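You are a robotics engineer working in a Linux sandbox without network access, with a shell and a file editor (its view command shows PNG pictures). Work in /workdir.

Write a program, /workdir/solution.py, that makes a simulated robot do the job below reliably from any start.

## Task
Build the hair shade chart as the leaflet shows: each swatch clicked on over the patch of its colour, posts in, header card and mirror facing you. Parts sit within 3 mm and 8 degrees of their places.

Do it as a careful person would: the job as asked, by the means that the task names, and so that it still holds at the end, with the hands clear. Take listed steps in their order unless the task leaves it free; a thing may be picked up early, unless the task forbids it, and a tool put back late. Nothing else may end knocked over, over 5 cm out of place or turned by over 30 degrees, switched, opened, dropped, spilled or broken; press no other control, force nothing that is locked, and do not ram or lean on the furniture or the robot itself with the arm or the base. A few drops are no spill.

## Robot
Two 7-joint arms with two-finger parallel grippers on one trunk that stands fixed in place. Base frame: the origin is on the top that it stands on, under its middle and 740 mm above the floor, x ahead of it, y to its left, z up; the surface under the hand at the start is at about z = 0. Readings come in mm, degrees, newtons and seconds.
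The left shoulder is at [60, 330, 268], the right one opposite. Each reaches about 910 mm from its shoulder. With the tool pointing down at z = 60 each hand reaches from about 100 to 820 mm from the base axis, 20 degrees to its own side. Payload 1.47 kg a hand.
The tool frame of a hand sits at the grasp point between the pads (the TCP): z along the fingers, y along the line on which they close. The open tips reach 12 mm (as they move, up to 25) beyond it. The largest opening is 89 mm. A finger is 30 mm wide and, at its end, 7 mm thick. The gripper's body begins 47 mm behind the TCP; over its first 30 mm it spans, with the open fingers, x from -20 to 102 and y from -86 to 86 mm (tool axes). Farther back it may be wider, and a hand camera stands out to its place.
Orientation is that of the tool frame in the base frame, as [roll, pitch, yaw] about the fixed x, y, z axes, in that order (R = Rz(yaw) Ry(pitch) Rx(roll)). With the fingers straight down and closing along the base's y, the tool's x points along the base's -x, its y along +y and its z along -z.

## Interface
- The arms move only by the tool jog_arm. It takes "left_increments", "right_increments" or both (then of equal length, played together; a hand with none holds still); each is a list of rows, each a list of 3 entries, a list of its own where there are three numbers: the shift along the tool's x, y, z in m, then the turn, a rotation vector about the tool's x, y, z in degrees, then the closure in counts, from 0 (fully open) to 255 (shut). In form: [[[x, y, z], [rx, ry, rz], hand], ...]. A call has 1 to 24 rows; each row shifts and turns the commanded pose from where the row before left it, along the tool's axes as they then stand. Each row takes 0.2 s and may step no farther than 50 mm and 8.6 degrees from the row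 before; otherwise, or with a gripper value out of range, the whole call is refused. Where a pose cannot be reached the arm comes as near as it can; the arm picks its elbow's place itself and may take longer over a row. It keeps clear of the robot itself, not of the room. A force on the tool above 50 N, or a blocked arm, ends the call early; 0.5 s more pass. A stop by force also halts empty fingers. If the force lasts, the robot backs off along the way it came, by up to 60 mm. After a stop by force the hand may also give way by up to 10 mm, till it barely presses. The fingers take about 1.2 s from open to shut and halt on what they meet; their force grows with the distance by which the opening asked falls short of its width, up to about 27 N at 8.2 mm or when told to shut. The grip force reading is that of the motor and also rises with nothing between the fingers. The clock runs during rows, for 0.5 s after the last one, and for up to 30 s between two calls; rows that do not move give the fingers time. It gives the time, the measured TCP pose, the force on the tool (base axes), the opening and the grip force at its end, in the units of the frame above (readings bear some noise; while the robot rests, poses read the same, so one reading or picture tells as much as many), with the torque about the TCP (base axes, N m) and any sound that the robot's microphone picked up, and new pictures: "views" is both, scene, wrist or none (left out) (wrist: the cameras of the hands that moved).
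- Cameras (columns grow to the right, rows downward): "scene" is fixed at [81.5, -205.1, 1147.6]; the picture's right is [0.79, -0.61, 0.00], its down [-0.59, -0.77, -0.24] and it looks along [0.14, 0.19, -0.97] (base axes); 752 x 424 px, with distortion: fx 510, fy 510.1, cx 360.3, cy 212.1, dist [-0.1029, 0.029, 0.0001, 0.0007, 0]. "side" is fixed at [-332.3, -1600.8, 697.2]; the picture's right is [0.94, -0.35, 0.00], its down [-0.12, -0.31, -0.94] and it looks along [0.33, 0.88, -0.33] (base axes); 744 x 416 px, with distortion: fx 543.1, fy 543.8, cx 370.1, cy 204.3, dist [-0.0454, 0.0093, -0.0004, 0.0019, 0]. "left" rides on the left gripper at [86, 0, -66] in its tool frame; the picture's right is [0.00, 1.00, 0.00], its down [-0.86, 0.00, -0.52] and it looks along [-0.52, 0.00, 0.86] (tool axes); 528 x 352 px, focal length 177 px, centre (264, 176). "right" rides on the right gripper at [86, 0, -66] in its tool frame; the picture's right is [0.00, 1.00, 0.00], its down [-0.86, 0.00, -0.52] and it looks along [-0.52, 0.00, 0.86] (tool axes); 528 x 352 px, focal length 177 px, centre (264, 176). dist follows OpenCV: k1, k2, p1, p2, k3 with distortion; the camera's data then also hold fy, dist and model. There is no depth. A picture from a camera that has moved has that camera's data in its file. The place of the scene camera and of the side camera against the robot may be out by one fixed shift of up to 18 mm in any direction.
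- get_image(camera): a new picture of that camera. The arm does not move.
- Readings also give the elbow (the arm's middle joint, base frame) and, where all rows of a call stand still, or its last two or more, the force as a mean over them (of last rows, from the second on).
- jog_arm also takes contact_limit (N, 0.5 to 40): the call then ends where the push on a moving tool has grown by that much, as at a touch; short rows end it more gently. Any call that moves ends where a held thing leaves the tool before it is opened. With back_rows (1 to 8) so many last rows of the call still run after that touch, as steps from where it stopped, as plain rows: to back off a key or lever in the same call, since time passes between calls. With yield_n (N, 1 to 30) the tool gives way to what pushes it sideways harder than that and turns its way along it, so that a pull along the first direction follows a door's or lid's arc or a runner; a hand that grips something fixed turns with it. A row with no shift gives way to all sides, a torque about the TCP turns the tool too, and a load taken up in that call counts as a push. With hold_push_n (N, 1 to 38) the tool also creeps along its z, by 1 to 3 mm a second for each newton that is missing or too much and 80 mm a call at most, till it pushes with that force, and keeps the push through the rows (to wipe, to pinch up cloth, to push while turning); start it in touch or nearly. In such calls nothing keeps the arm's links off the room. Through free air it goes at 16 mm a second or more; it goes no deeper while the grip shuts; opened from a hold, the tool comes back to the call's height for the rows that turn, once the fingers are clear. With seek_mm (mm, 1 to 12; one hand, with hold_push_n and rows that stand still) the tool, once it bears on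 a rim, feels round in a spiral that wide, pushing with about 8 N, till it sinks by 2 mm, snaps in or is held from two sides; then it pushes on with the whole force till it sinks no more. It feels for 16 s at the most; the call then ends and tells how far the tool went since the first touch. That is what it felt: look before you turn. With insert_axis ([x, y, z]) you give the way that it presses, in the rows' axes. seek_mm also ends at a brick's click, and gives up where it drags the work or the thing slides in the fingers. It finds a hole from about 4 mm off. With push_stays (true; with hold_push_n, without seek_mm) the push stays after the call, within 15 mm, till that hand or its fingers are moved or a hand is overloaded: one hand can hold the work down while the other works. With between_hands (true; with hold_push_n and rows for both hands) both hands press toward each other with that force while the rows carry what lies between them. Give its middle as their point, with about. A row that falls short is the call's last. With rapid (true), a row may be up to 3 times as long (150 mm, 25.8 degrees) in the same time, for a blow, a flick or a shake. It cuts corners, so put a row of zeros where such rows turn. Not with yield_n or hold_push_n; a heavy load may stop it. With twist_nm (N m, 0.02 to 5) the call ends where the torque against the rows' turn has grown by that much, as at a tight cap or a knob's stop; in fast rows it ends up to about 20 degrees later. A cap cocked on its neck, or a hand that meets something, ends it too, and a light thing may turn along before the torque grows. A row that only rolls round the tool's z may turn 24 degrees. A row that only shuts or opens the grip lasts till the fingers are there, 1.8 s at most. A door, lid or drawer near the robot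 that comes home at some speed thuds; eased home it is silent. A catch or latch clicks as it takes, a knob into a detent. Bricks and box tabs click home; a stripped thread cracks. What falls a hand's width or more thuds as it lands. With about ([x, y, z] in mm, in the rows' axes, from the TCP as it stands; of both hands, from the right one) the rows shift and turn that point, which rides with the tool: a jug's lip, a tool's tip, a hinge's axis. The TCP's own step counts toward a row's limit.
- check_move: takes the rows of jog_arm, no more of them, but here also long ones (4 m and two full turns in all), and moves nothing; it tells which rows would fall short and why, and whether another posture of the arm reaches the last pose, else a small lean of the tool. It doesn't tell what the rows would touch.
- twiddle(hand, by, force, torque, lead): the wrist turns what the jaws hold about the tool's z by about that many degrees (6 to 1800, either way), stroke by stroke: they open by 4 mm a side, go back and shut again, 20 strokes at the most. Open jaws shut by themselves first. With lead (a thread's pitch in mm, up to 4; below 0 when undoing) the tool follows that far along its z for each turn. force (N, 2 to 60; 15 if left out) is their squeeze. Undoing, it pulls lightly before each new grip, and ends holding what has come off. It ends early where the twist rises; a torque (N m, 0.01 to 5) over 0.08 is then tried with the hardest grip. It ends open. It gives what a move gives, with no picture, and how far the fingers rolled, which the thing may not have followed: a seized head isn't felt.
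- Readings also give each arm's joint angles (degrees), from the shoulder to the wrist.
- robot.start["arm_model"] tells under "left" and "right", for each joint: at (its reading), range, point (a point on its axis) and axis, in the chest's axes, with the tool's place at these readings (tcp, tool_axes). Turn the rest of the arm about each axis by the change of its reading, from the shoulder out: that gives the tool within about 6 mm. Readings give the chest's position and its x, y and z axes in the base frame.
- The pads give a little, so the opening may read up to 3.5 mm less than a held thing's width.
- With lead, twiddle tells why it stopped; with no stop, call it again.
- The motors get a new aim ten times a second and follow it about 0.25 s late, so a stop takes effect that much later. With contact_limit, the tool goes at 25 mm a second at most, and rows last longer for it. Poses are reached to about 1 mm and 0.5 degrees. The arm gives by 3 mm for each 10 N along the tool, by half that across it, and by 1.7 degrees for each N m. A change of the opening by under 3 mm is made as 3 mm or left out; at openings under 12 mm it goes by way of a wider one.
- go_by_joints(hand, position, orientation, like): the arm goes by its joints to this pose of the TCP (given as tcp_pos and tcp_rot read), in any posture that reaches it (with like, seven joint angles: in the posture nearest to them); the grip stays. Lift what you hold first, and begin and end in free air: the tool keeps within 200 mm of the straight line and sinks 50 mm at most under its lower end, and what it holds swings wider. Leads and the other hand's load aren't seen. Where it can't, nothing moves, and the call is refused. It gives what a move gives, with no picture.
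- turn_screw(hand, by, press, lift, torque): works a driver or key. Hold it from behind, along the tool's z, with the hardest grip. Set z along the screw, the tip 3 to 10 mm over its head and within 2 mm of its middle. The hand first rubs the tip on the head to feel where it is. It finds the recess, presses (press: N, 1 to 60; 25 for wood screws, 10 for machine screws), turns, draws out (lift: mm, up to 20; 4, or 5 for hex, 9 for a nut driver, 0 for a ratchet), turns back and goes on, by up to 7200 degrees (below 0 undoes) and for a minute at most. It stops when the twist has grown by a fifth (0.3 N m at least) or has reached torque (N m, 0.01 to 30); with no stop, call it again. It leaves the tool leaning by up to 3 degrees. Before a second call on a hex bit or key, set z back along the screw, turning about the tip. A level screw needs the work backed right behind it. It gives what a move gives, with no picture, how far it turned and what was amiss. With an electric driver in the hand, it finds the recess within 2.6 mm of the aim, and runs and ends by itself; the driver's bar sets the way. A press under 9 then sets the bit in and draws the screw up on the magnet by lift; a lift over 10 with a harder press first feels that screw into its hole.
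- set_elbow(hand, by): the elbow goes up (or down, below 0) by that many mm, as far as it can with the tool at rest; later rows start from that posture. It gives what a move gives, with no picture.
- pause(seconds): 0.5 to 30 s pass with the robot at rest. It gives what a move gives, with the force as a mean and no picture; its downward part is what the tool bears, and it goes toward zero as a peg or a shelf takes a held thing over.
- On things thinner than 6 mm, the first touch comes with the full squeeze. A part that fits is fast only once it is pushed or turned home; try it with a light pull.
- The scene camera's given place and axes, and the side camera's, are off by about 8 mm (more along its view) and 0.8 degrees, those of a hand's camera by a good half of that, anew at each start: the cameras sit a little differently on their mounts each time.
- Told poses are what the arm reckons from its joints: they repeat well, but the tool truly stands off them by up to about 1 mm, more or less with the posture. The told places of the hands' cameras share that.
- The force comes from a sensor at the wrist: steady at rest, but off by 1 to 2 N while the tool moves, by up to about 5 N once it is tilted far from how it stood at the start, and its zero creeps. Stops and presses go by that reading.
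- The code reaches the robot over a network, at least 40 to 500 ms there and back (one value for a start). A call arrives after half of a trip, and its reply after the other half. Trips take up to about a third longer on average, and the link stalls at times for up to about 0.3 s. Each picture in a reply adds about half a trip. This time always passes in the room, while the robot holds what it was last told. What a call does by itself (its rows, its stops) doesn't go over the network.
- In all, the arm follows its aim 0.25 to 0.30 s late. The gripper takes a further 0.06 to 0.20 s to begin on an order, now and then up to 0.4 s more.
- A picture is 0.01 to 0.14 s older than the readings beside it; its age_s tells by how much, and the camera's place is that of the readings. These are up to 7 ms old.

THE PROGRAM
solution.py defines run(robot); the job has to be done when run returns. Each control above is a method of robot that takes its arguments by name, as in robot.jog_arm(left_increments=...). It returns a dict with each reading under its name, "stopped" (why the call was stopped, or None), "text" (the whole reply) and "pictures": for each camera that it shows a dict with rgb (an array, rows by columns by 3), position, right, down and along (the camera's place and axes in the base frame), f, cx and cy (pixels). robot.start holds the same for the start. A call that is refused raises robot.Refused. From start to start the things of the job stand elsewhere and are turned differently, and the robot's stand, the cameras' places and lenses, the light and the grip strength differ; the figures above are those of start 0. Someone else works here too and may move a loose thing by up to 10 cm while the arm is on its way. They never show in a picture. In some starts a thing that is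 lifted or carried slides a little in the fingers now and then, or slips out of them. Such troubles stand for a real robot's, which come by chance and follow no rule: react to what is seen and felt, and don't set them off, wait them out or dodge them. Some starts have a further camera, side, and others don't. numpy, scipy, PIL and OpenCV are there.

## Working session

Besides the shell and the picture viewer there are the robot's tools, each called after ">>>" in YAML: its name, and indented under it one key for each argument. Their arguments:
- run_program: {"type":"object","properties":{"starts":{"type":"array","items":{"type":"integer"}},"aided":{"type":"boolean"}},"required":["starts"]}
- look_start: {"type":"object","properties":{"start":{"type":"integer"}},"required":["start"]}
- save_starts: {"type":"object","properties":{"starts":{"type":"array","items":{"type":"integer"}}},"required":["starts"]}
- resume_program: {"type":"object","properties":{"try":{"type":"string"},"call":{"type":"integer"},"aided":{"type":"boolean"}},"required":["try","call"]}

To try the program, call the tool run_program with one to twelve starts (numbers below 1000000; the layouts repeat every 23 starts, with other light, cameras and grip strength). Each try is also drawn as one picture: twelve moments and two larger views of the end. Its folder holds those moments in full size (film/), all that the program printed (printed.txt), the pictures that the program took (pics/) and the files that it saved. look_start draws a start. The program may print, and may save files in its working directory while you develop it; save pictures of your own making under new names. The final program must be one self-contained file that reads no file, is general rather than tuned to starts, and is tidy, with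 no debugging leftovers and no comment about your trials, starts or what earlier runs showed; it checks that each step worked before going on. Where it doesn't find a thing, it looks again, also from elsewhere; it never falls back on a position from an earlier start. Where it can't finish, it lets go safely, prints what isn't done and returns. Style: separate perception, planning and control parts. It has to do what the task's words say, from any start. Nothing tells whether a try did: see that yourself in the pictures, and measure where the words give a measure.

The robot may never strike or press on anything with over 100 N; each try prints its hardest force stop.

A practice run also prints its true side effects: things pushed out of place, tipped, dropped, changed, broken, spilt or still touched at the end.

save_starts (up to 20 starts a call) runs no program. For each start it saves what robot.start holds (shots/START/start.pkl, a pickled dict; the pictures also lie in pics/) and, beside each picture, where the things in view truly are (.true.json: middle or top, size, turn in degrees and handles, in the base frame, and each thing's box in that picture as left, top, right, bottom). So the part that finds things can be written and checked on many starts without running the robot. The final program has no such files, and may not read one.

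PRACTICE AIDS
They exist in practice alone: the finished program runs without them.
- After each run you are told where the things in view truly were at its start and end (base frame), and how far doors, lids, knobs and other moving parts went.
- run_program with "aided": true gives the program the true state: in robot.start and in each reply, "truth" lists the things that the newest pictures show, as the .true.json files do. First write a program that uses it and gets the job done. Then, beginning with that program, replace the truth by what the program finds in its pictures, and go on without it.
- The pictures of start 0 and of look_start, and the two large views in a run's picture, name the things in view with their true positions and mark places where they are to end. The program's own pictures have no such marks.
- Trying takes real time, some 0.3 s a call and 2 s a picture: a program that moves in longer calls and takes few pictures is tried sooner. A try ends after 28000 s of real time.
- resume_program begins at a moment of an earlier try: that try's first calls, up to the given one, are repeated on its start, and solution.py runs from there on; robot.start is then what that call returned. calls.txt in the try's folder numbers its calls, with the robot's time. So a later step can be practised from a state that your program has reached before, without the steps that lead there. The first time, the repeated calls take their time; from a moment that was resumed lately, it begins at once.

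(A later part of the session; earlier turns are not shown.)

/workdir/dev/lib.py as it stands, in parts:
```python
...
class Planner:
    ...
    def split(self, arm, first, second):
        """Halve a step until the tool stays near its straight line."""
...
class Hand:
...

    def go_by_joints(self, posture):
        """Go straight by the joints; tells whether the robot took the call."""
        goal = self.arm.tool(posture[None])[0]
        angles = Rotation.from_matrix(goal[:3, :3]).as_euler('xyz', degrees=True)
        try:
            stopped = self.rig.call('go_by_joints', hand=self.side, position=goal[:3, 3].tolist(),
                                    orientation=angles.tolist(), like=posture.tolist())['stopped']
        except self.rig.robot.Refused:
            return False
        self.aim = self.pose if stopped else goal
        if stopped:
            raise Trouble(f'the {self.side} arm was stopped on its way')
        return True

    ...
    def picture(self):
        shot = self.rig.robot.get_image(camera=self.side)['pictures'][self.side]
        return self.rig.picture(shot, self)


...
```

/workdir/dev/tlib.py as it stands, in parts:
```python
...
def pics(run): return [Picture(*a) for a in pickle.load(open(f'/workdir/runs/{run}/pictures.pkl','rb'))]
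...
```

>>> run_program:
  starts: [196,197,198,199,200,201,202,203,204,205,206,207]
  aided: false

```text
start 196: the program ran to its end; ended at 999 s after 437 calls; force stops 0; side effects: none; picture: runs/048_start196/film.png
truly, at the start (base frame, mm): grooved post middle [381.0, -136.0, 52.0], turned -80.0 degrees; grooved post middle [346.0, -276.0, 52.0], turned 27.0 degrees; header card middle [415.0, 460.0, 47.0], turned -90.0 degrees; small mirror middle [243.0, -230.0, 47.0], turned 134.0 degrees; black hair swatch middle [20.0, -117.0, 9.0], turned 22.0 degrees; brown hair swatch middle [227.0, 390.0, 9.0], turned 133.0 degrees; gold hair swatch middle [300.0, -100.0, 9.0], turned -179.0 degrees; purple hair swatch middle [437.0, -270.0, 9.0], turned -49.0 degrees; red hair swatch middle [206.0, 593.0, 9.0], turned 68.0 degrees; orange hair swatch middle [32.0, 214.0, 9.0], turned 120.0 degrees; pink hair swatch middle [327.0, -387.0, 9.0], turned -77.0 degrees; leaflet middle [593.0, 164.0, 133.0], turned -84.0 degrees
truly, at the end (base frame, mm): grooved post middle [388.0, 253.0, 58.0], turned -90.0 degrees; grooved post middle [388.0, 28.0, 58.0], turned -90.0 degrees; header card middle [387.0, 140.0, 84.0], turned -90.0 degrees; small mirror middle [265.0, 26.0, 53.0], turned -90.0 degrees; black hair swatch middle [300.0, 240.0, 27.0], turned -90.0 degrees; brown hair swatch middle [300.0, 186.0, 27.0], turned -90.0 degrees; gold hair swatch middle [301.0, 132.0, 27.0], turned -90.0 degrees; silver hair swatch middle [301.0, 78.0, 27.0], turned -90.0 degrees; purple hair swatch middle [208.0, 240.0, 27.0], turned -90.0 degrees; red hair swatch middle [208.0, 186.0, 27.0], turned -90.0 degrees; orange hair swatch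 middle [208.0, 132.0, 27.0], turned -90.0 degrees; pink hair swatch middle [208.0, 78.0, 27.0], turned -90.0 degrees; leaflet middle [593.0, 164.0, 133.0], turned -84.0 degrees
Trying again: the fingers did not close on the swatch for patch 5.
Trying again: the swatch for patch 8 slipped out.
The chart is built.

start 197: the program ran to its end; ended at 712 s after 345 calls; force stops 0; side effects: none; picture: runs/048_start197/film.png
truly, at the start (base frame, mm): grooved post middle [380.0, -255.0, 52.0], turned 40.0 degrees; grooved post middle [163.0, -337.0, 52.0], turned -141.0 degrees; header card middle [465.0, 410.0, 47.0], turned -90.0 degrees; small mirror middle [531.0, -269.0, 47.0], turned 170.0 degrees; black hair swatch middle [254.0, -235.0, 9.0], turned -159.0 degrees; brown hair swatch middle [318.0, 324.0, 9.0], turned -26.0 degrees; gold hair swatch middle [143.0, 36.0, 9.0], turned -149.0 degrees; silver hair swatch middle [94.0, 430.0, 9.0], turned -5.0 degrees; purple hair swatch middle [337.0, -127.0, 9.0], turned 79.0 degrees; red hair swatch middle [273.0, 539.0, 9.0], turned -101.0 degrees; orange hair swatch middle [98.0, 167.0, 9.0], turned -74.0 degrees; pink hair swatch middle [389.0, -345.0, 9.0], turned -13.0 degrees; leaflet middle [652.0, 8.0, 133.0], turned -87.0 degrees
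truly, at the end (base frame, mm): grooved post middle [437.0, 202.0, 58.0], turned -90.0 degrees; grooved post middle [437.0, -22.0, 58.0], turned 90.0 degrees; header card middle [437.0, 90.0, 84.0], turned -90.0 degrees; small mirror middle [315.0, -24.0, 53.0], turned -90.0 degrees; black hair swatch middle [350.0, 190.0, 27.0], turned -90.0 degrees; brown hair swatch middle [350.0, 136.0, 27.0], turned -90.0 degrees; gold hair swatch middle [350.0, 82.0, 27.0], turned -90.0 degrees; silver hair swatch middle [350.0, 28.0, 27.0], turned -90.0 degrees; purple hair swatch middle [258.0, 190.0, 27.0], turned -90.0 degrees; red hair swatch middle [259.0, 136.0, 27.0], turned -90.0 degrees; orange hair swatch middle [258.0, 82.0, 27.0], turned -90.0 degrees; pink hair swatch middle [258.0, 28.0, 27.0], turned -90.0 degrees; leaflet middle [652.0, 8.0, 133.0], turned -87.0 degrees
The chart is built.

start 198: the program ran to its end; ended at 680 s after 347 calls; force stops 0; side effects: none; picture: runs/048_start198/film.png
truly, at the start (base frame, mm): grooved post middle [479.0, -119.0, 52.0], turned -180.0 degrees; grooved post middle [438.0, -173.0, 52.0], turned 16.0 degrees; header card middle [465.0, 410.0, 47.0], turned -90.0 degrees; small mirror middle [390.0, -345.0, 47.0], turned 117.0 degrees; black hair swatch middle [328.0, -123.0, 9.0], turned -60.0 degrees; brown hair swatch middle [120.0, 150.0, 9.0], turned 9.0 degrees; gold hair swatch middle [348.0, -444.0, 9.0], turned 27.0 degrees; silver hair swatch middle [283.0, 492.0, 9.0], turned -82.0 degrees; purple hair swatch middle [146.0, -84.0, 9.0], turned -7.0 degrees; red hair swatch middle [154.0, 248.0, 9.0], turned -136.0 degrees; orange hair swatch middle [311.0, 415.0, 9.0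], turned -29.0 degrees; pink hair swatch middle [378.0, -245.0, 9.0], turned -77.0 degrees; leaflet middle [641.0, 26.0, 133.0], turned -83.0 degrees
truly, at the end (base frame, mm): grooved post middle [437.0, 202.0, 58.0], turned 90.0 degrees; grooved post middle [438.0, -22.0, 58.0], turned 90.0 degrees; header card middle [437.0, 89.0, 84.0], turned -90.0 degrees; small mirror middle [316.0, -23.0, 53.0], turned -90.0 degrees; black hair swatch middle [350.0, 190.0, 27.0], turned -90.0 degrees; brown hair swatch middle [350.0, 136.0, 27.0], turned -90.0 degrees; gold hair swatch middle [350.0, 82.0, 27.0], turned -90.0 degrees; silver hair swatch middle [350.0, 28.0, 27.0], turned -90.0 degrees; purple hair swatch middle [258.0, 190.0, 27.0], turned -90.0 degrees; red hair swatch middle [258.0, 136.0, 27.0], turned -90.0 degrees; orange hair swatch middle [258.0, 82.0, 27.0], turned -90.0 degrees; pink hair swatch middle [258.0, 28.0, 27.0], turned -90.0 degrees; leaflet middle [641.0, 26.0, 133.0], turned -83.0 degrees
Trying again: the right arm was stopped on its way.
The chart is built.

start 199: the program ran to its end; ended at 586 s after 334 calls; force stops 0; side effects: none; picture: runs/048_start199/film.png
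truly, at the start (base frame, mm): grooved post middle [297.0, -165.0, 52.0], turned -39.0 degrees; grooved post middle [457.0, -98.0, 52.0], turned 63.0 degrees; header card middle [465.0, 410.0, 47.0], turned -90.0 degrees; small mirror middle [150.0, -55.0, 47.0], turned 176.0 degrees; black hair swatch middle [152.0, 90.0, 9.0], turned -28.0 degrees; brown hair swatch middle [596.0, 414.0, 9.0], turned 160.0 degrees; gold hair swatch middle [461.0, -219.0, 9.0], turned -178.0 degrees; silver hair swatch middle [403.0, 394.0, 9.0], turned -13.0 degrees; purple hair swatch middle [591.0, -175.0, 9.0], turned 47.0 degrees; red hair swatch middle [210.0, 319.0, 9.0], turned -15.0 degrees; orange hair swatch middle [506.0, 127.0, 9.0], turned -8.0 degrees; pink hair swatch middle [432.0, -319.0, 9.0], turned -74.0 degrees; leaflet middle [652.0, 102.0, 133.0], turned -92.0 degrees
truly, at the end (base frame, mm): grooved post middle [437.0, -22.0, 58.0], turned 90.0 degrees; grooved post middle [437.0, 203.0, 58.0], turned -90.0 degrees; header card middle [437.0, 90.0, 84.0], turned -90.0 degrees; small mirror middle [315.0, -23.0, 53.0], turned -90.0 degrees; black hair swatch middle [350.0, 190.0, 27.0], turned -90.0 degrees; brown hair swatch middle [350.0, 136.0, 27.0], turned -90.0 degrees; gold hair swatch middle [350.0, 82.0, 27.0], turned -90.0 degrees; silver hair swatch middle [350.0, 28.0, 27.0], turned -90.0 degrees; purple hair swatch middle [258.0, 190.0, 27.0], turned -90.0 degrees; red hair swatch middle [258.0, 136.0, 27.0], turned -90.0 degrees; orange hair swatch middle [258.0, 82.0, 27.0], turned -90.0 degrees; pink hair swatch middle [258.0, 28.0, 27.0], turned -90.0 degrees; leaflet middle [652.0, 102.0, 133.0], turned -92.0 degrees
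The chart is built.

start 200: the program ran to its end; ended at 514 s after 306 calls; force stops 0; side effects: none; picture: runs/048_start200/film.png
truly, at the start (base frame, mm): grooved post middle [358.0, -185.0, 52.0], turned -48.0 degrees; grooved post middle [326.0, -479.0, 52.0], turned -11.0 degrees; header card middle [465.0, 310.0, 47.0], turned -90.0 degrees; small mirror middle [385.0, -400.0, 47.0], turned -41.0 degrees; black hair swatch middle [503.0, -392.0, 9.0], turned 143.0 degrees; brown hair swatch middle [342.0, 211.0, 9.0], turned -46.0 degrees; gold hair swatch middle [278.0, -242.0, 9.0], turned 146.0 degrees; silver hair swatch middle [367.0, 309.0, 9.0], turned -30.0 degrees; purple hair swatch middle [536.0, -535.0, 9.0], turned 55.0 degrees; red hair swatch middle [258.0, 459.0, 9.0], turned 137.0 degrees; orange hair swatch middle [246.0, 199.0, 9.0], turned 102.0 degrees; pink hair swatch middle [130.0, -90.0, 9.0], turned -118.0 degrees; leaflet middle [596.0, -66.0, 133.0], turned -94.0 degrees
truly, at the end (base frame, mm): grooved post middle [437.0, 103.0, 58.0], turned 90.0 degrees; grooved post middle [438.0, -122.0, 58.0], turned -90.0 degrees; header card middle [437.0, -10.0, 84.0], turned -90.0 degrees; small mirror middle [315.0, -123.0, 53.0], turned -90.0 degrees; black hair swatch middle [350.0, 90.0, 27.0], turned -90.0 degrees; brown hair swatch middle [350.0, 36.0, 27.0], turned -90.0 degrees; gold hair swatch middle [351.0, -18.0, 27.0], turned -90.0 degrees; silver hair swatch middle [351.0, -72.0, 27.0], turned -90.0 degrees; purple hair swatch middle [258.0, 90.0, 27.0], turned -90.0 degrees; red hair swatch middle [258.0, 36.0, 27.0], turned -90.0 degrees; orange hair swatch middle [259.0, -18.0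, 27.0], turned -90.0 degrees; pink hair swatch middle [259.0, -72.0, 27.0], turned -90.0 degrees; leaflet middle [596.0, -66.0, 133.0], turned -94.0 degrees
The chart is built.

start 201: the program ran to its end; ended at 656 s after 357 calls; force stops 0; side effects: none; picture: runs/048_start201/film.png
truly, at the start (base frame, mm): grooved post middle [215.0, -436.0, 52.0], turned 5.0 degrees; grooved post middle [458.0, -463.0, 52.0], turned -31.0 degrees; header card middle [465.0, 310.0, 47.0], turned -90.0 degrees; small mirror middle [174.0, -183.0, 47.0], turned 142.0 degrees; black hair swatch middle [66.0, -178.0, 9.0], turned 130.0 degrees; brown hair swatch middle [390.0, 192.0, 9.0], turned 146.0 degrees; gold hair swatch middle [311.0, -256.0, 9.0], turned -171.0 degrees; silver hair swatch middle [307.0, 307.0, 9.0], turned -29.0 degrees; purple hair swatch middle [167.0, -307.0, 9.0], turned 104.0 degrees; red hair swatch middle [558.0, 374.0, 9.0], turned -96.0 degrees; orange hair swatch middle [603.0, 266.0, 9.0], turned -119.0 degrees; pink hair swatch middle [300.0, -378.0, 9.0], turned -35.0 degrees; leaflet middle [627.0, -40.0, 133.0], turned -81.0 degrees
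truly, at the end (base frame, mm): grooved post middle [437.0, 102.0, 58.0], turned 90.0 degrees; grooved post middle [437.0, -122.0, 58.0], turned 90.0 degrees; header card middle [437.0, -11.0, 84.0], turned -90.0 degrees; small mirror middle [315.0, -123.0, 53.0], turned -90.0 degrees; black hair swatch middle [350.0, 90.0, 27.0], turned -90.0 degrees; brown hair swatch middle [350.0, 36.0, 27.0], turned -90.0 degrees; gold hair swatch middle [351.0, -18.0, 27.0], turned -90.0 degrees; silver hair swatch middle [351.0, -72.0, 27.0], turned -90.0 degrees; purple hair swatch middle [258.0, 90.0, 27.0], turned -90.0 degrees; red hair swatch middle [258.0, 36.0, 27.0], turned -90.0 degrees; orange hair swatch middle [259.0, -18.0, 27.0], turned -90.0 degrees; pink hair swatch middle [259.0, -72.0, 27.0], turned -90.0 degrees; leaflet middle [627.0, -40.0, 133.0], turned -81.0 degrees
The chart is built.

start 202: the program ran to its end; ended at 619 s after 341 calls; force stops 0; side effects: none; picture: runs/048_start202/film.png
truly, at the start (base frame, mm): grooved post middle [496.0, -107.0, 52.0], turned -108.0 degrees; grooved post middle [250.0, -235.0, 52.0], turned 179.0 degrees; header card middle [465.0, 410.0, 47.0], turned -90.0 degrees; small mirror middle [176.0, -365.0, 47.0], turned 83.0 degrees; black hair swatch middle [158.0, -24.0, 9.0], turned 31.0 degrees; brown hair swatch middle [541.0, 395.0, 9.0], turned -139.0 degrees; gold hair swatch middle [317.0, -151.0, 9.0], turned -64.0 degrees; silver hair swatch middle [233.0, 300.0, 9.0], turned 176.0 degrees; purple hair swatch middle [473.0, -224.0, 9.0], turned -116.0 degrees; red hair swatch middle [548.0, 534.0, 9.0], turned 78.0 degrees; orange hair swatch middle [362.0, 495.0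, 9.0], turned 145.0 degrees; pink hair swatch middle [401.0, -311.0, 9.0], turned 75.0 degrees; leaflet middle [651.0, -30.0, 133.0], turned -93.0 degrees; sealed tint gloves carton middle [680.0, -450.0, 45.0], turned -82.0 degrees
truly, at the end (base frame, mm): grooved post middle [437.0, 203.0, 58.0], turned 90.0 degrees; grooved post middle [438.0, -22.0, 58.0], turned 90.0 degrees; header card middle [437.0, 89.0, 84.0], turned -90.0 degrees; small mirror middle [315.0, -23.0, 53.0], turned -90.0 degrees; black hair swatch middle [350.0, 190.0, 27.0], turned -90.0 degrees; brown hair swatch middle [350.0, 136.0, 27.0], turned -90.0 degrees; gold hair swatch middle [350.0, 82.0, 27.0], turned -90.0 degrees; silver hair swatch middle [350.0, 28.0, 27.0], turned -90.0 degrees; purple hair swatch middle [258.0, 190.0, 27.0], turned -90.0 degrees; red hair swatch middle [258.0, 136.0, 27.0], turned -90.0 degrees; orange hair swatch middle [258.0, 82.0, 27.0], turned -90.0 degrees; pink hair swatch middle [258.0, 28.0, 27.0], turned -91.0 degrees; leaflet middle [651.0, -30.0, 133.0], turned -93.0 degrees
Trying again: the fingers did not close on the swatch for patch 4.
The chart is built.

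start 203: the program ran to its end; ended at 717 s after 351 calls; force stops 0; side effects: none; picture: runs/048_start203/film.png
truly, at the start (base frame, mm): grooved post middle [196.0, -427.0, 52.0], turned -42.0 degrees; grooved post middle [503.0, -158.0, 52.0], turned 0.0 degrees; header card middle [465.0, 310.0, 47.0], turned -90.0 degrees; small mirror middle [354.0, -494.0, 47.0], turned -90.0 degrees; black hair swatch middle [63.0, -176.0, 9.0], turned -115.0 degrees; brown hair swatch middle [630.0, 249.0, 9.0], turned 178.0 degrees; gold hair swatch middle [286.0, -223.0, 9.0], turned -31.0 degrees; silver hair swatch middle [335.0, 210.0, 9.0], turned 2.0 degrees; purple hair swatch middle [579.0, -384.0, 9.0], turned -16.0 degrees; red hair swatch middle [391.0, 366.0, 9.0], turned -142.0 degrees; orange hair swatch middle [134.0, 120.0, 9.0], turned -67.0 degrees; pink hair swatch middle [365.0, -294.0, 9.0], turned 38.0 degrees; leaflet middle [648.0, -51.0, 133.0], turned -91.0 degrees; sealed tint gloves carton middle [680.0, -550.0, 45.0], turned -82.0 degrees
truly, at the end (base frame, mm): grooved post middle [437.0, -123.0, 58.0], turned 90.0 degrees; grooved post middle [437.0, 102.0, 58.0], turned 90.0 degrees; header card middle [437.0, -10.0, 84.0], turned -90.0 degrees; small mirror middle [316.0, -123.0, 53.0], turned -90.0 degrees; black hair swatch middle [351.0, 90.0, 27.0], turned -90.0 degrees; brown hair swatch middle [350.0, 36.0, 27.0], turned -90.0 degrees; gold hair swatch middle [350.0, -18.0, 27.0], turned -90.0 degrees; silver hair swatch middle [350.0, -72.0, 27.0], turned -90.0 degrees; purple hair swatch middle [258.0, 90.0, 27.0], turned -90.0 degrees; red hair swatch middle [258.0, 36.0, 27.0], turned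 -90.0 degrees; orange hair swatch middle [258.0, -18.0, 27.0], turned -90.0 degrees; pink hair swatch middle [258.0, -72.0, 27.0], turned -90.0 degrees; leaflet middle [648.0, -51.0, 133.0], turned -91.0 degrees
Trying again: the fingers did not close on the swatch for patch 2.
The chart is built.

start 204: the program ran to its end; ended at 723 s after 395 calls; force stops 0; side effects: none; picture: runs/048_start204/film.png
truly, at the start (base frame, mm): grooved post middle [529.0, -381.0, 52.0], turned 113.0 degrees; grooved post middle [301.0, -221.0, 52.0], turned -161.0 degrees; header card middle [365.0, 310.0, 47.0], turned -90.0 degrees; small mirror middle [205.0, -181.0, 47.0], turned 67.0 degrees; black hair swatch middle [312.0, -288.0, 9.0], turned 82.0 degrees; brown hair swatch middle [531.0, 248.0, 9.0], turned 141.0 degrees; gold hair swatch middle [434.0, -471.0, 9.0], turned -4.0 degrees; silver hair swatch middle [240.0, 351.0, 9.0], turned -53.0 degrees; purple hair swatch middle [47.0, -91.0, 9.0], turned -4.0 degrees; red hair swatch middle [59.0, 165.0, 9.0], turned -71.0 degrees; orange hair swatch middle [436.0, 196.0, 9.0], turned -145.0 degrees; pink hair swatch middle [77.0, -218.0, 9.0], turned 171.0 degrees; leaflet middle [517.0, -91.0, 133.0], turned -102.0 degrees; sealed tint gloves carton middle [580.0, -550.0, 45.0], turned -82.0 degrees
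truly, at the end (base frame, mm): grooved post middle [337.0, -122.0, 58.0], turned -90.0 degrees; grooved post middle [337.0, 102.0, 58.0], turned 90.0 degrees; header card middle [337.0, -11.0, 84.0], turned -90.0 degrees; small mirror middle [215.0, -124.0, 53.0], turned -91.0 degrees; black hair swatch middle [250.0, 90.0, 27.0], turned -90.0 degrees; brown hair swatch middle [250.0, 36.0, 27.0], turned -90.0 degrees; gold hair swatch middle [251.0, -18.0, 27.0], turned -90.0 degrees; silver hair swatch middle [251.0, -72.0, 27.0], turned -90.0 degrees; purple hair swatch middle [158.0, 90.0, 27.0], turned -91.0 degrees; red hair swatch middle [158.0, 36.0, 27.0], turned -90.0 degrees; orange hair swatch middle [159.0, -18.0, 27.0], turned -90.0 degrees; pink hair swatch middle [159.0, -72.0, 27.0], turned -90.0 degrees; leaflet middle [517.0, -91.0, 133.0], turned -102.0 degrees
The chart is built.

start 205: the program ran to its end; ended at 551 s after 325 calls; force stops 0; side effects: none; picture: runs/048_start205/film.png
truly, at the start (base frame, mm): grooved post middle [200.0, -148.0, 52.0], turned 117.0 degrees; grooved post middle [550.0, -313.0, 52.0], turned -77.0 degrees; header card middle [465.0, 410.0, 47.0], turned -90.0 degrees; small mirror middle [474.0, -121.0, 47.0], turned 7.0 degrees; black hair swatch middle [305.0, -343.0, 9.0], turned -46.0 degrees; brown hair swatch middle [356.0, 279.0, 9.0], turned -125.0 degrees; gold hair swatch middle [273.0, -114.0, 9.0], turned 171.0 degrees; silver hair swatch middle [372.0, 471.0, 9.0], turned 68.0 degrees; purple hair swatch middle [356.0, -124.0, 9.0], turned 167.0 degrees; red hair swatch middle [105.0, 210.0, 9.0], turned 6.0 degrees; orange hair swatch middle [325.0, 361.0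, 9.0], turned -65.0 degrees; pink hair swatch middle [193.0, -259.0, 9.0], turned 54.0 degrees; leaflet middle [668.0, 75.0, 133.0], turned -90.0 degrees
truly, at the end (base frame, mm): grooved post middle [437.0, 202.0, 58.0], turned -90.0 degrees; grooved post middle [437.0, -22.0, 58.0], turned 90.0 degrees; header card middle [437.0, 90.0, 84.0], turned -90.0 degrees; small mirror middle [315.0, -23.0, 53.0], turned -90.0 degrees; black hair swatch middle [350.0, 190.0, 27.0], turned -90.0 degrees; brown hair swatch middle [350.0, 136.0, 27.0], turned -90.0 degrees; gold hair swatch middle [350.0, 82.0, 27.0], turned -90.0 degrees; silver hair swatch middle [350.0, 28.0, 27.0], turned -90.0 degrees; purple hair swatch middle [258.0, 190.0, 27.0], turned -90.0 degrees; red hair swatch middle [258.0, 136.0, 27.0], turned -91.0 degrees; orange hair swatch middle [258.0, 83.0, 27.0], turned -91.0 degrees; pink hair swatch middle [258.0, 28.0, 27.0], turned -90.0 degrees; leaflet middle [668.0, 75.0, 133.0], turned -90.0 degrees
The chart is built.

start 206: the program ran to its end; ended at 679 s after 331 calls; force stops 0; side effects: none; picture: runs/048_start206/film.png
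truly, at the start (base frame, mm): grooved post middle [290.0, -192.0, 52.0], turned 18.0 degrees; grooved post middle [411.0, -159.0, 52.0], turned 143.0 degrees; header card middle [415.0, 460.0, 47.0], turned -90.0 degrees; small mirror middle [401.0, -320.0, 47.0], turned -38.0 degrees; black hair swatch middle [115.0, -58.0, 9.0], turned 15.0 degrees; brown hair swatch middle [235.0, 581.0, 9.0], turned 168.0 degrees; gold hair swatch middle [423.0, -78.0, 9.0], turned 161.0 degrees; silver hair swatch middle [229.0, 345.0, 9.0], turned 113.0 degrees; purple hair swatch middle [241.0, -89.0, 9.0], turned -10.0 degrees; red hair swatch middle [334.0, 346.0, 9.0], turned 80.0 degrees; orange hair swatch middle [559.0, 369.0, 9.0], turned 73.0 degrees; pink hair swatch middle [117.0, -187.0, 9.0], turned 67.0 degrees; leaflet middle [591.0, 32.0, 133.0], turned -94.0 degrees
truly, at the end (base frame, mm): grooved post middle [387.0, 28.0, 58.0], turned -90.0 degrees; grooved post middle [387.0, 253.0, 58.0], turned -90.0 degrees; header card middle [387.0, 140.0, 84.0], turned -90.0 degrees; small mirror middle [266.0, 27.0, 53.0], turned -90.0 degrees; black hair swatch middle [300.0, 240.0, 27.0], turned -90.0 degrees; brown hair swatch middle [300.0, 186.0, 27.0], turned -90.0 degrees; gold hair swatch middle [300.0, 132.0, 27.0], turned -90.0 degrees; silver hair swatch middle [300.0, 78.0, 27.0], turned -90.0 degrees; purple hair swatch middle [208.0, 240.0, 27.0], turned -90.0 degrees; red hair swatch middle [208.0, 186.0, 27.0], turned -90.0 degrees; orange hair swatch middle [208.0, 132.0, 27.0], turned -90.0 degrees; pink hair swatch middle [208.0, 78.0, 27.0], turned -90.0 degrees; leaflet middle [591.0, 32.0, 133.0], turned -94.0 degrees
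The chart is built.

start 207: the program ran to its end; ended at 702 s after 397 calls; force stops 0; side effects: none; picture: runs/048_start207/film.png
truly, at the start (base frame, mm): grooved post middle [225.0, -215.0, 52.0], turned -11.0 degrees; grooved post middle [461.0, -350.0, 52.0], turned -124.0 degrees; header card middle [465.0, 310.0, 47.0], turned -90.0 degrees; small mirror middle [589.0, -289.0, 47.0], turned 21.0 degrees; black hair swatch middle [472.0, -456.0, 9.0], turned -130.0 degrees; brown hair swatch middle [329.0, 352.0, 9.0], turned -166.0 degrees; gold hair swatch middle [441.0, -236.0, 9.0], turned 128.0 degrees; silver hair swatch middle [88.0, 68.0, 9.0], turned -16.0 degrees; purple hair swatch middle [265.0, -268.0, 9.0], turned 89.0 degrees; red hair swatch middle [70.0, 209.0, 9.0], turned 39.0 degrees; orange hair swatch middle [377.0, 209.0, 9.0], turned -136.0 degrees; pink hair swatch middle [300.0, -370.0, 9.0], turned 99.0 degrees; leaflet middle [652.0, 20.0, 133.0], turned -93.0 degrees; sealed tint gloves carton middle [680.0, -550.0, 45.0], turned -82.0 degrees
truly, at the end (base frame, mm): grooved post middle [437.0, 102.0, 58.0], turned 90.0 degrees; grooved post middle [437.0, -122.0, 58.0], turned 90.0 degrees; header card middle [437.0, -10.0, 84.0], turned -90.0 degrees; small mirror middle [315.0, -124.0, 53.0], turned -89.0 degrees; black hair swatch middle [350.0, 90.0, 27.0], turned -90.0 degrees; brown hair swatch middle [350.0, 36.0, 27.0], turned -90.0 degrees; gold hair swatch middle [350.0, -18.0, 27.0], turned -90.0 degrees; silver hair swatch middle [351.0, -72.0, 27.0], turned -91.0 degrees; purple hair swatch middle [258.0, 90.0, 27.0], turned -90.0 degrees; red hair swatch middle [258.0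, 36.0, 27.0], turned -90.0 degrees; orange hair swatch middle [259.0, -18.0, 27.0], turned -90.0 degrees; pink hair swatch middle [258.0, -72.0, 27.0], turned -90.0 degrees; leaflet middle [652.0, 20.0, 133.0], turned -93.0 degrees
Trying again: the swatch for patch 6 slipped out.
Trying again: the fingers met something on their way to the swatch for patch 6.
The chart is built.
```

```bash
cd /workdir && for s in 196 198 202 203 207; do echo == $s; ls runs/048_start$s/pics | grep -c png; awk '{print $4}' runs/048_start$s/calls.txt | sed 's/jog_arm/j/;s/go_by_joints/G/;s/get_image/I/' | tr -d '\n' | fold -w 200; echo; done; ls runs/048_start198/pics | head -20; ls runs/048_start198/pics | grep png | tr '\n' ' '
```

```text
== 196
110
jjGIGGIGGIGIGIGGIGIGIGGGIGGIGGIGGGIGGIGIGIGGIGIGGIjGGGIjjIjjGGGGGGGjjjjGIjjIjjGIjGGIIjjjGjjIjGIjjIjjGjjjjGGIjjIjjGGIjjjjjIjGIjjIjjGIjjjGjjIjGGIjjIjjGjjGIGGIGIjGIjjIjjGGGIjjjjjIjGIjjIjjjjGIjGGGIGGIjGIj
jIjjGGGIjjjGjjIjGGGIjjIjjGGIjjjjjIjGGGGGIjjIjjGGGGGGGIjjjGjjIjGIjjIjjjjjGIGIGIGIGIGIjGIjjIjjGGIjjGIIjjjjjIGGGGIjGGIGGIjGIjjIjjGjGGIIjjjjIjGGGGGIjjIjjGjjGGGIIjjjjIGGGGGIjGGGGIGIjGIjjIjjGGGGjIIjIIjjjjjj
jjjjjjGGGGGIjjIjjGjGIIjjjjIjGGGGIGIGI
== 198
95
jjGIGGIGIGIGIGIGIGIGIGIGIGIGIGGGGIGGGGIGGIGIGGIGIGIjGIjjIjjGIjjjGjjIjGGIjjIjjGjjjGIGGGIGIjGGIjjIjjGIjGGIIjjjjjIjGGIjjIjjGGGIjGIIjjjjjIjGIjjIjjGGGIjjjjjIjGGIjjIjjGGIjjjjjIjGGIjjIjjGIjjjjjIjGGGIjjIjjGIj
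jjjjIjGIjjIjjGGGIjjjjjIjGIjGGIGGIjGIjjIjjGjGGIIjjjjIjGIjjIjjGjGGGGIIjjjjIGGGIjGGIGIjGGGIjjIjjGGGGjIIjIIjjjjjjjjjjjjGGGGGGIjjIjjGjjGIIjjjjIGIjGGIGGI
== 202
90
jjGGGIGIGIGIGIGIGIGIGIGGIGGGGIGIGIGIGGIGGIGIjGIjjIjjGIjjjGjjIjGGIjjIjjGGIjjjjjIjGIjjIjjGGIjjjjjIjGIjjIjjjjGIjGGIGIjGGIjjIjjGGIjjjjjIjGGIjjIjjGGIjjjGjjIjGGGIjjIjjGGIjjjjjIjGIjjIjjGGIjjGIIjjjjjIjGGGGIjj
IjjGIjjjjjIjGIGIGIjGGIjjIjjGGjGGGIIjjjjIjGGGGGGGIjjIjjGjjGGIIjjjjIGGGGGIjGGIGGIjGIjjIjjGGGGGjIIjIIjjjjjjjjjjjjGGGGIjjIjjGGjjGIIjjjjIGIjGGIGGI
== 203
92
jjGGIGIGIGIGIGIGIGIGIGGGGGGIGGGGIGGGGGIGGIGIGIGIGIGGGIGIGIjGGGGGGGIjjIjjGIjjjjjIjGGIjjIjjjjGIGIGGIjGGIjjIjjGGIjjjjjIjGGGGIjjIjjGIjjjGjjIjGGGIjjIjjGIjjjjjIjGGIjjIjjGGIjjjjjIjGIjjIjjGGGIjjjjjIjGGIjjIjjG
IjjjjjIjGGGIjjIjjGIjjjGjjIjGGIGIGIjGIGIjjIjjGGjGGGIIjjjjIjGGGGGGGIjjIjjGjjGIIjjjjIjGIGGIGIjGIjjIjjGGGjIIjIIjjjjjjjjjjjjGGGGIjjIjjGjjGIIjjjjIGGGIjGGIGGI
== 207
104
jjGGIGIGIGIGIGIGIGIGIGIGIGGGIGIGIGIGIGGIGIGIjGIjjIjjGGIjjjjjIjGIjjIjjGIjGGIIjjjGjjIjGIjjIjjGIjGIIjjjjjIjGGGIjjIjjGIjjjjjIjGIjjIjjGGIjjjjjIjGGIjjIjjjjjGIGGGIGGGIjGGGGGGGGIjjIjjGGGGGGGGIGGGGIGGGIjGGGIjj
IjjGjjGIGGGIGIjGGIjjIjjGIjjjjjIjGGGIjjIjjGGIjjjGjjIjGIjjIjjGGIjjjjjIjGIjGGIGIjGGIjjIjjGGjGGIIjjjjIjGGGGIjjIjjGjjGGGIIjjjjIGGGGGIGIGIjGIjjIjjGjGGjIIjIIjjjjjjjjjjjjGGGGGGIjjIjjGGjjGIIjjjjIGGGIjGGIGGI
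000_left.json
000_left.png
000_right.json
000_right.png
000_scene.json
000_scene.png
000_side.json
000_side.png
005_left.json
005_left.png
009_left.json
009_left.png
011_left.json
011_left.png
014_right.json
014_right.png
016_left.json
016_left.png
019_right.json
019_right.png
000_left.png 000_right.png 000_scene.png 000_side.png 005_left.png 009_left.png 011_left.png 014_right.png 016_left.png 019_right.png 021_right.png 024_left.png 027_left.png 029_left.png 032_right.png 034_left.png 037_right.png 044_right.png 051_left.png 055_left.png 058_left.png 062_right.png 064_right.png 067_right.png 071_right.png 075_scene.png 079_right.png 088_right.png 093_right.png 096_scene.png 105_right.png 110_left.png 112_left.png 117_right.png 121_scene.png 125_right.png 130_right.png 131_left.png 138_right.png 142_right.png 146_scene.png 152_right.png 156_right.png 157_left.png 164_right.png 167_left.png 170_scene.png 176_left.png 183_left.png 187_right.png 191_scene.png 196_right.png 203_right.png 207_right.png 210_scene.png 214_right.png 220_right.png 226_left.png 229_scene.png 233_left.png 239_left.png 243_right.png 246_scene.png 252_right.png 258_right.png 262_right.png 266_left.png 269_right.png 272_right.png 276_scene.png 283_right.png 284_left.png 289_right.png 293_right.png 296_scene.png 305_right.png 306_left.png 311_right.png 316_left.png 320_right.png 322_right.png 327_left.png 331_scene.png 339_left.png 340_right.png 342_left.png 343_right.png 363_right.png 366_scene.png 373_right.png 374_left.png 379_right.png 381_left.png 385_right.png 389_left.png 
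```

```bash
cd /workdir && python3 - <<'E'
import cv2,numpy as np,glob,os
def seq(s):
    return ''.join({'jog_arm':'j','go_by_joints':'G','get_image':'I'}[l.split()[3]] for l in open(f'runs/048_start{s}/calls.txt'))
import re
for s in (196,198,202,203,207):
    q=seq(s)
    print(s,[(m.start()+1,q[m.start():m.start()+24]) for m in re.finditer('IjjIjj',q)])
    print([os.path.basename(p)[:-4] for p in sorted(glob.glob(f'runs/048_start{s}/pics/*.png'),key=os.path.getmtime)])
E
```

```text
196 [(55, 'IjjIjjGGGGGGGjjjjGIjjIjj'), (73, 'IjjIjjGIjGGIIjjjGjjIjGIj'), (95, 'IjjIjjGjjjjGGIjjIjjGGIjj'), (108, 'IjjIjjGGIjjjjjIjGIjjIjjG'), (125, 'IjjIjjGIjjjGjjIjGGIjjIjj'), (143, 'IjjIjjGjjGIGGIGIjGIjjIjj'), (161, 'IjjIjjGGGIjjjjjIjGIjjIjj'), (179, 'IjjIjjjjGIjGGGIGGIjGIjjI'), (199, 'IjjIjjGGGIjjjGjjIjGGGIjj'), (220, 'IjjIjjGGIjjjjjIjGGGGGIjj'), (241, 'IjjIjjGGGGGGGIjjjGjjIjGI'), (264, 'IjjIjjjjjGIGIGIGIGIGIjGI'), (287, 'IjjIjjGGIjjGIIjjjjjIGGGG'), (321, 'IjjIjjGjGGIIjjjjIjGGGGGI'), (344, 'IjjIjjGjjGGGIIjjjjIGGGGG'), (379, 'IjjIjjGGGGjIIjIIjjjjjjjj'), (412, 'IjjIjjGjGIIjjjjIjGGGGIGI')]
['213_right', '054_left', '345_right', '188_left', '358_right', '418_left', '074_left', '184_left', '024_left', '384_left', '334_right', '193_left', '135_right', '351_left', '153_right', '161_right', '000_scene', '291_right', '047_left', '143_right', '109_right', '018_right', '398_right', '259_scene', '015_right', '117_left', '216_scene', '000_left', '278_right', '103_left', '339_left', '190_left', '403_left', '465_right', '305_scene', '318_right', '231_right', '250_right', '372_left', '061_right', '150_right', '063_right', '095_left', '037_right', '424_scene', '013_left', '173_left', '371_right', '177_scene', '464_left', '435_left', '329_scene', '000_right', '326_right', '480_left', '299_right', '256_left',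 '361_right', '169_right', '227_left', '478_left', '197_scene', '108_left', '416_left', '281_scene', '157_scene', '243_right', '067_right', '210_left', '237_scene', '099_scene', '033_left', '436_right', '234_right', '124_scene', '470_left', '264_left', '314_right', '410_right', '051_left', '041_left', '432_left', '421_left', '078_scene', '355_right', '364_scene', '433_right', '455_left', '338_right', '138_scene', '222_right', '270_left', '009_left', '302_right', '312_right', '388_scene', '377_right', '320_right', '323_right', '022_left', '005_left', '316_right', '027_right', '120_left', '056_left', '458_scene', '476_left', '397_left', '203_left', '000_side']
198 [(54, 'IjjIjjGIjjjGjjIjGGIjjIjj'), (72, 'IjjIjjGjjjGIGGGIGIjGGIjj'), (93, 'IjjIjjGIjGGIIjjjjjIjGGIj'), (115, 'IjjIjjGGGIjGIIjjjjjIjGIj'), (137, 'IjjIjjGGGIjjjjjIjGGIjjIj'), (156, 'IjjIjjGGIjjjjjIjGGIjjIjj'), (174, 'IjjIjjGIjjjjjIjGGGIjjIjj'), (192, 'IjjIjjGIjjjjjIjGIjjIjjGG'), (208, 'IjjIjjGGGIjjjjjIjGIjGGIG'), (236, 'IjjIjjGjGGIIjjjjIjGIjjIj'), (255, 'IjjIjjGjGGGGIIjjjjIGGGIj'), (288, 'IjjIjjGGGGjIIjIIjjjjjjjj'), (322, 'IjjIjjGjjGIIjjjjIGIjGGIG')]
['266_left', '210_scene', '331_scene', '373_right', '316_left', '024_left', '058_left', '131_left', '233_left', '079_right', '032_right', '062_right', '000_scene', '105_right', '252_right', '366_scene', '044_right', '000_left', '272_right', '121_scene', '339_left', '381_left', '284_left', '019_right', '363_right', '283_right', '130_right', '246_scene', '239_left', '322_right', '029_left', '258_right', '379_right', '055_left', '229_scene', '125_right', '011_left', '021_right', '164_right', '214_right', '037_right', '110_left', '071_right', '342_left', '327_left', '262_right', '207_right', '196_right', '142_right', '000_right', '269_right', '064_right', '096_scene', '156_right',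 '293_right', '093_right', '343_right', '034_left', '311_right', '176_left', '191_scene', '289_right', '152_right', '243_right', '067_right', '340_right', '112_left', '385_right', '014_right', '075_scene', '389_left', '276_scene', '088_right', '051_left', '138_right', '167_left', '306_left', '220_right', '027_left', '009_left', '226_left', '117_right', '320_right', '005_left', '183_left', '146_scene', '296_scene', '016_left', '203_right', '170_scene', '157_left', '187_right', '374_left', '305_right', '000_side']
202 [(47, 'IjjIjjGIjjjGjjIjGGIjjIjj'), (65, 'IjjIjjGGIjjjjjIjGIjjIjjG'), (82, 'IjjIjjGGIjjjjjIjGIjjIjjj'), (99, 'IjjIjjjjGIjGGIGIjGGIjjIj'), (118, 'IjjIjjGGIjjjjjIjGGIjjIjj'), (136, 'IjjIjjGGIjjjGjjIjGGGIjjI'), (156, 'IjjIjjGGIjjjjjIjGIjjIjjG'), (173, 'IjjIjjGGIjjGIIjjjjjIjGGG'), (198, 'IjjIjjGIjjjjjIjGIGIGIjGG'), (222, 'IjjIjjGGjGGGIIjjjjIjGGGG'), (249, 'IjjIjjGjjGGIIjjjjIGGGGGI'), (282, 'IjjIjjGGGGGjIIjIIjjjjjjj'), (315, 'IjjIjjGGjjGIIjjjjIGIjGGI')]
['312_left', '056_right', '139_left', '287_scene', '365_left', '184_left', '229_left', '215_left', '193_left', '249_left', '099_left', '000_scene', '268_right', '163_right', '147_scene', '018_right', '259_scene', '000_left', '008_left', '247_left', '364_right', '118_right', '284_left', '255_right', '319_left', '166_scene', '237_left', '015_left', '043_left', '144_right', '356_scene', '376_right', '111_right', '179_right', '372_left', '053_right', '028_right', '206_scene', '332_right', '122_right', '125_scene', '102_right', '331_left', '000_right', '251_left', '131_right', '023_left', '370_right', '380_left', '060_right', '335_right', '077_right', '010_left', '152_right', '308_right', '086_scene', '275_right', '233_scene', '046_left', '353_right', '136_left', '216_right', '295_left', '091_left', '315_right', '041_left',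 '334_left', '211_left', '050_right', '200_left', '082_left', '171_right', '106_scene', '031_left', '301_left', '269_left', '064_scene', '038_left', '188_scene', '159_right', '223_left', '013_right', '322_scene', '244_left', '020_right', '025_right', '296_right', '203_left', '000_side', '069_right']
203 [(67, 'IjjIjjGIjjjjjIjGGIjjIjjj'), (84, 'IjjIjjjjGIGIGGIjGGIjjIjj'), (102, 'IjjIjjGGIjjjjjIjGGGGIjjI'), (122, 'IjjIjjGIjjjGjjIjGGGIjjIj'), (141, 'IjjIjjGIjjjjjIjGGIjjIjjG'), (158, 'IjjIjjGGIjjjjjIjGIjjIjjG'), (175, 'IjjIjjGGGIjjjjjIjGGIjjIj'), (194, 'IjjIjjGIjjjjjIjGGGIjjIjj'), (212, 'IjjIjjGIjjjGjjIjGGIGIGIj'), (239, 'IjjIjjGGjGGGIIjjjjIjGGGG'), (266, 'IjjIjjGjjGIIjjjjIjGIGGIG'), (293, 'IjjIjjGGGjIIjIIjjjjjjjjj'), (324, 'IjjIjjGjjGIIjjjjIGGGIjGG')]
['014_left', '123_left', '232_scene', '024_left', '384_left', '058_right', '320_left', '242_right', '191_right', '392_left', '000_scene', '206_right', '332_left', '380_right', '144_left', '063_left', '117_left', '176_scene', '000_left', '008_left', '294_right', '107_left', '091_scene', '022_right', '103_left', '367_scene', '364_right', '019_right', '180_right', '218_left', '262_left', '209_left', '011_right', '055_left', '271_left', '267_left', '314_left', '095_left', '304_left', '071_right', '342_left', '327_left', '279_scene', '159_left', '006_left', '073_right', '288_right', '036_right', '000_right', '274_right', '111_scene', '276_right', '255_left', '346_right', '087_left', '307_scene', '248_left', '343_right', '345_left', '128_left', '076_right', '194_scene', '389_right', '251_scene', '212_scene', '199_right', '172_right', '137_left', '315_right', '329_left', '323_left', '043_right', '289_left', '066_left', '167_left', '375_left', '027_left', '269_left', '236_right', '155_scene', '051_right', '132_scene', '335_scene', '120_left',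 '229_right', '151_left', '225_left', '187_right', '000_side', '374_right', '061_left', '017_right']
207 [(47, 'IjjIjjGGIjjjjjIjGIjjIjjG'), (64, 'IjjIjjGIjGGIIjjjGjjIjGIj'), (86, 'IjjIjjGIjGIIjjjjjIjGGGIj'), (108, 'IjjIjjGIjjjjjIjGIjjIjjGG'), (124, 'IjjIjjGGIjjjjjIjGGIjjIjj'), (142, 'IjjIjjjjjGIGGGIGGGIjGGGG'), (170, 'IjjIjjGGGGGGGGIGGGGIGGGI'), (198, 'IjjIjjGjjGIGGGIGIjGGIjjI'), (218, 'IjjIjjGIjjjjjIjGGGIjjIjj'), (236, 'IjjIjjGGIjjjGjjIjGIjjIjj'), (254, 'IjjIjjGGIjjjjjIjGIjGGIGI'), (281, 'IjjIjjGGjGGIIjjjjIjGGGGI'), (304, 'IjjIjjGjjGGGIIjjjjIGGGGG'), (335, 'IjjIjjGjGGjIIjIIjjjjjjjj'), (369, 'IjjIjjGGjjGIIjjjjIGGGIjG')]
['014_left', '139_right', '342_right', '370_left', '056_right', '158_right', '044_left', '422_left', '024_left', '165_right', '346_scene', '336_left', '272_left', '000_scene', '252_right', '047_left', '107_right', '094_right', '201_right', '103_right', '290_right', '000_left', '427_right', '110_scene', '039_right', '089_right', '319_left', '180_right', '231_right', '275_scene', '029_left', '313_left', '011_right', '294_scene', '372_left', '125_right', '053_right', '021_right', '150_right', '095_left', '221_left', '018_left', '006_left', '036_right', '260_right', '000_right', '256_scene', '135_scene', '081_right', '299_right', '131_right', '361_right', '169_right', '330_left', '280_left', '331_right', '378_scene', '368_left', '042_left', '248_left', '060_right', '077_right', '241_right', '234_scene', '118_left', '153_scene', '308_right', '204_scene', '114_right', '287_left', '026_right', '386_left', '390_right', '389_left', '436_right', '439_left', '410_right', '216_right', '173_scene', '431_left', '085_scene', '185_left', '355_right', '050_right', '375_left', '387_right', '031_left', '315_left', '009_left', '064_scene', '413_scene', '356_left', '117_right',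 '267_right', '421_right', '189_left', '146_right', '070_right', '016_left', '322_scene', '245_left', '225_left', '305_right', '000_side']
```

```bash
cd /workdir && python3 - <<'E'
import cv2,numpy as np,glob,os
def seq(s):
    return ''.join({'jog_arm':'j','go_by_joints':'G','get_image':'I'}[l.split()[3]] for l in open(f'runs/048_start{s}/calls.txt'))
rows=[]
for s,c in ((196,179),(196,264),(198,72),(202,99),(203,84),(207,142)):
    q=seq(s); pics=sorted(p for p in glob.glob(f'runs/048_start{s}/pics/*.png') if not os.path.basename(p).startswith('000'))
    n=q[:c-1].count('I')
    row=[]
    for p in [pics[n],pics[n+2],pics[n+3]]:
        im=cv2.resize(cv2.imread(p),(528,352))[:300]; cv2.putText(im,f'{s} {os.path.basename(p)}',(5,18),0,0.6,(0,255,255),2); row.append(im)
    rows.append(np.hstack(row))
cv2.imwrite('/tmp/retry_a.png',np.vstack(rows[:3])); cv2.imwrite('/tmp/retry_b.png',np.vstack(rows[3:]))
E
```

```text
(no output)
```

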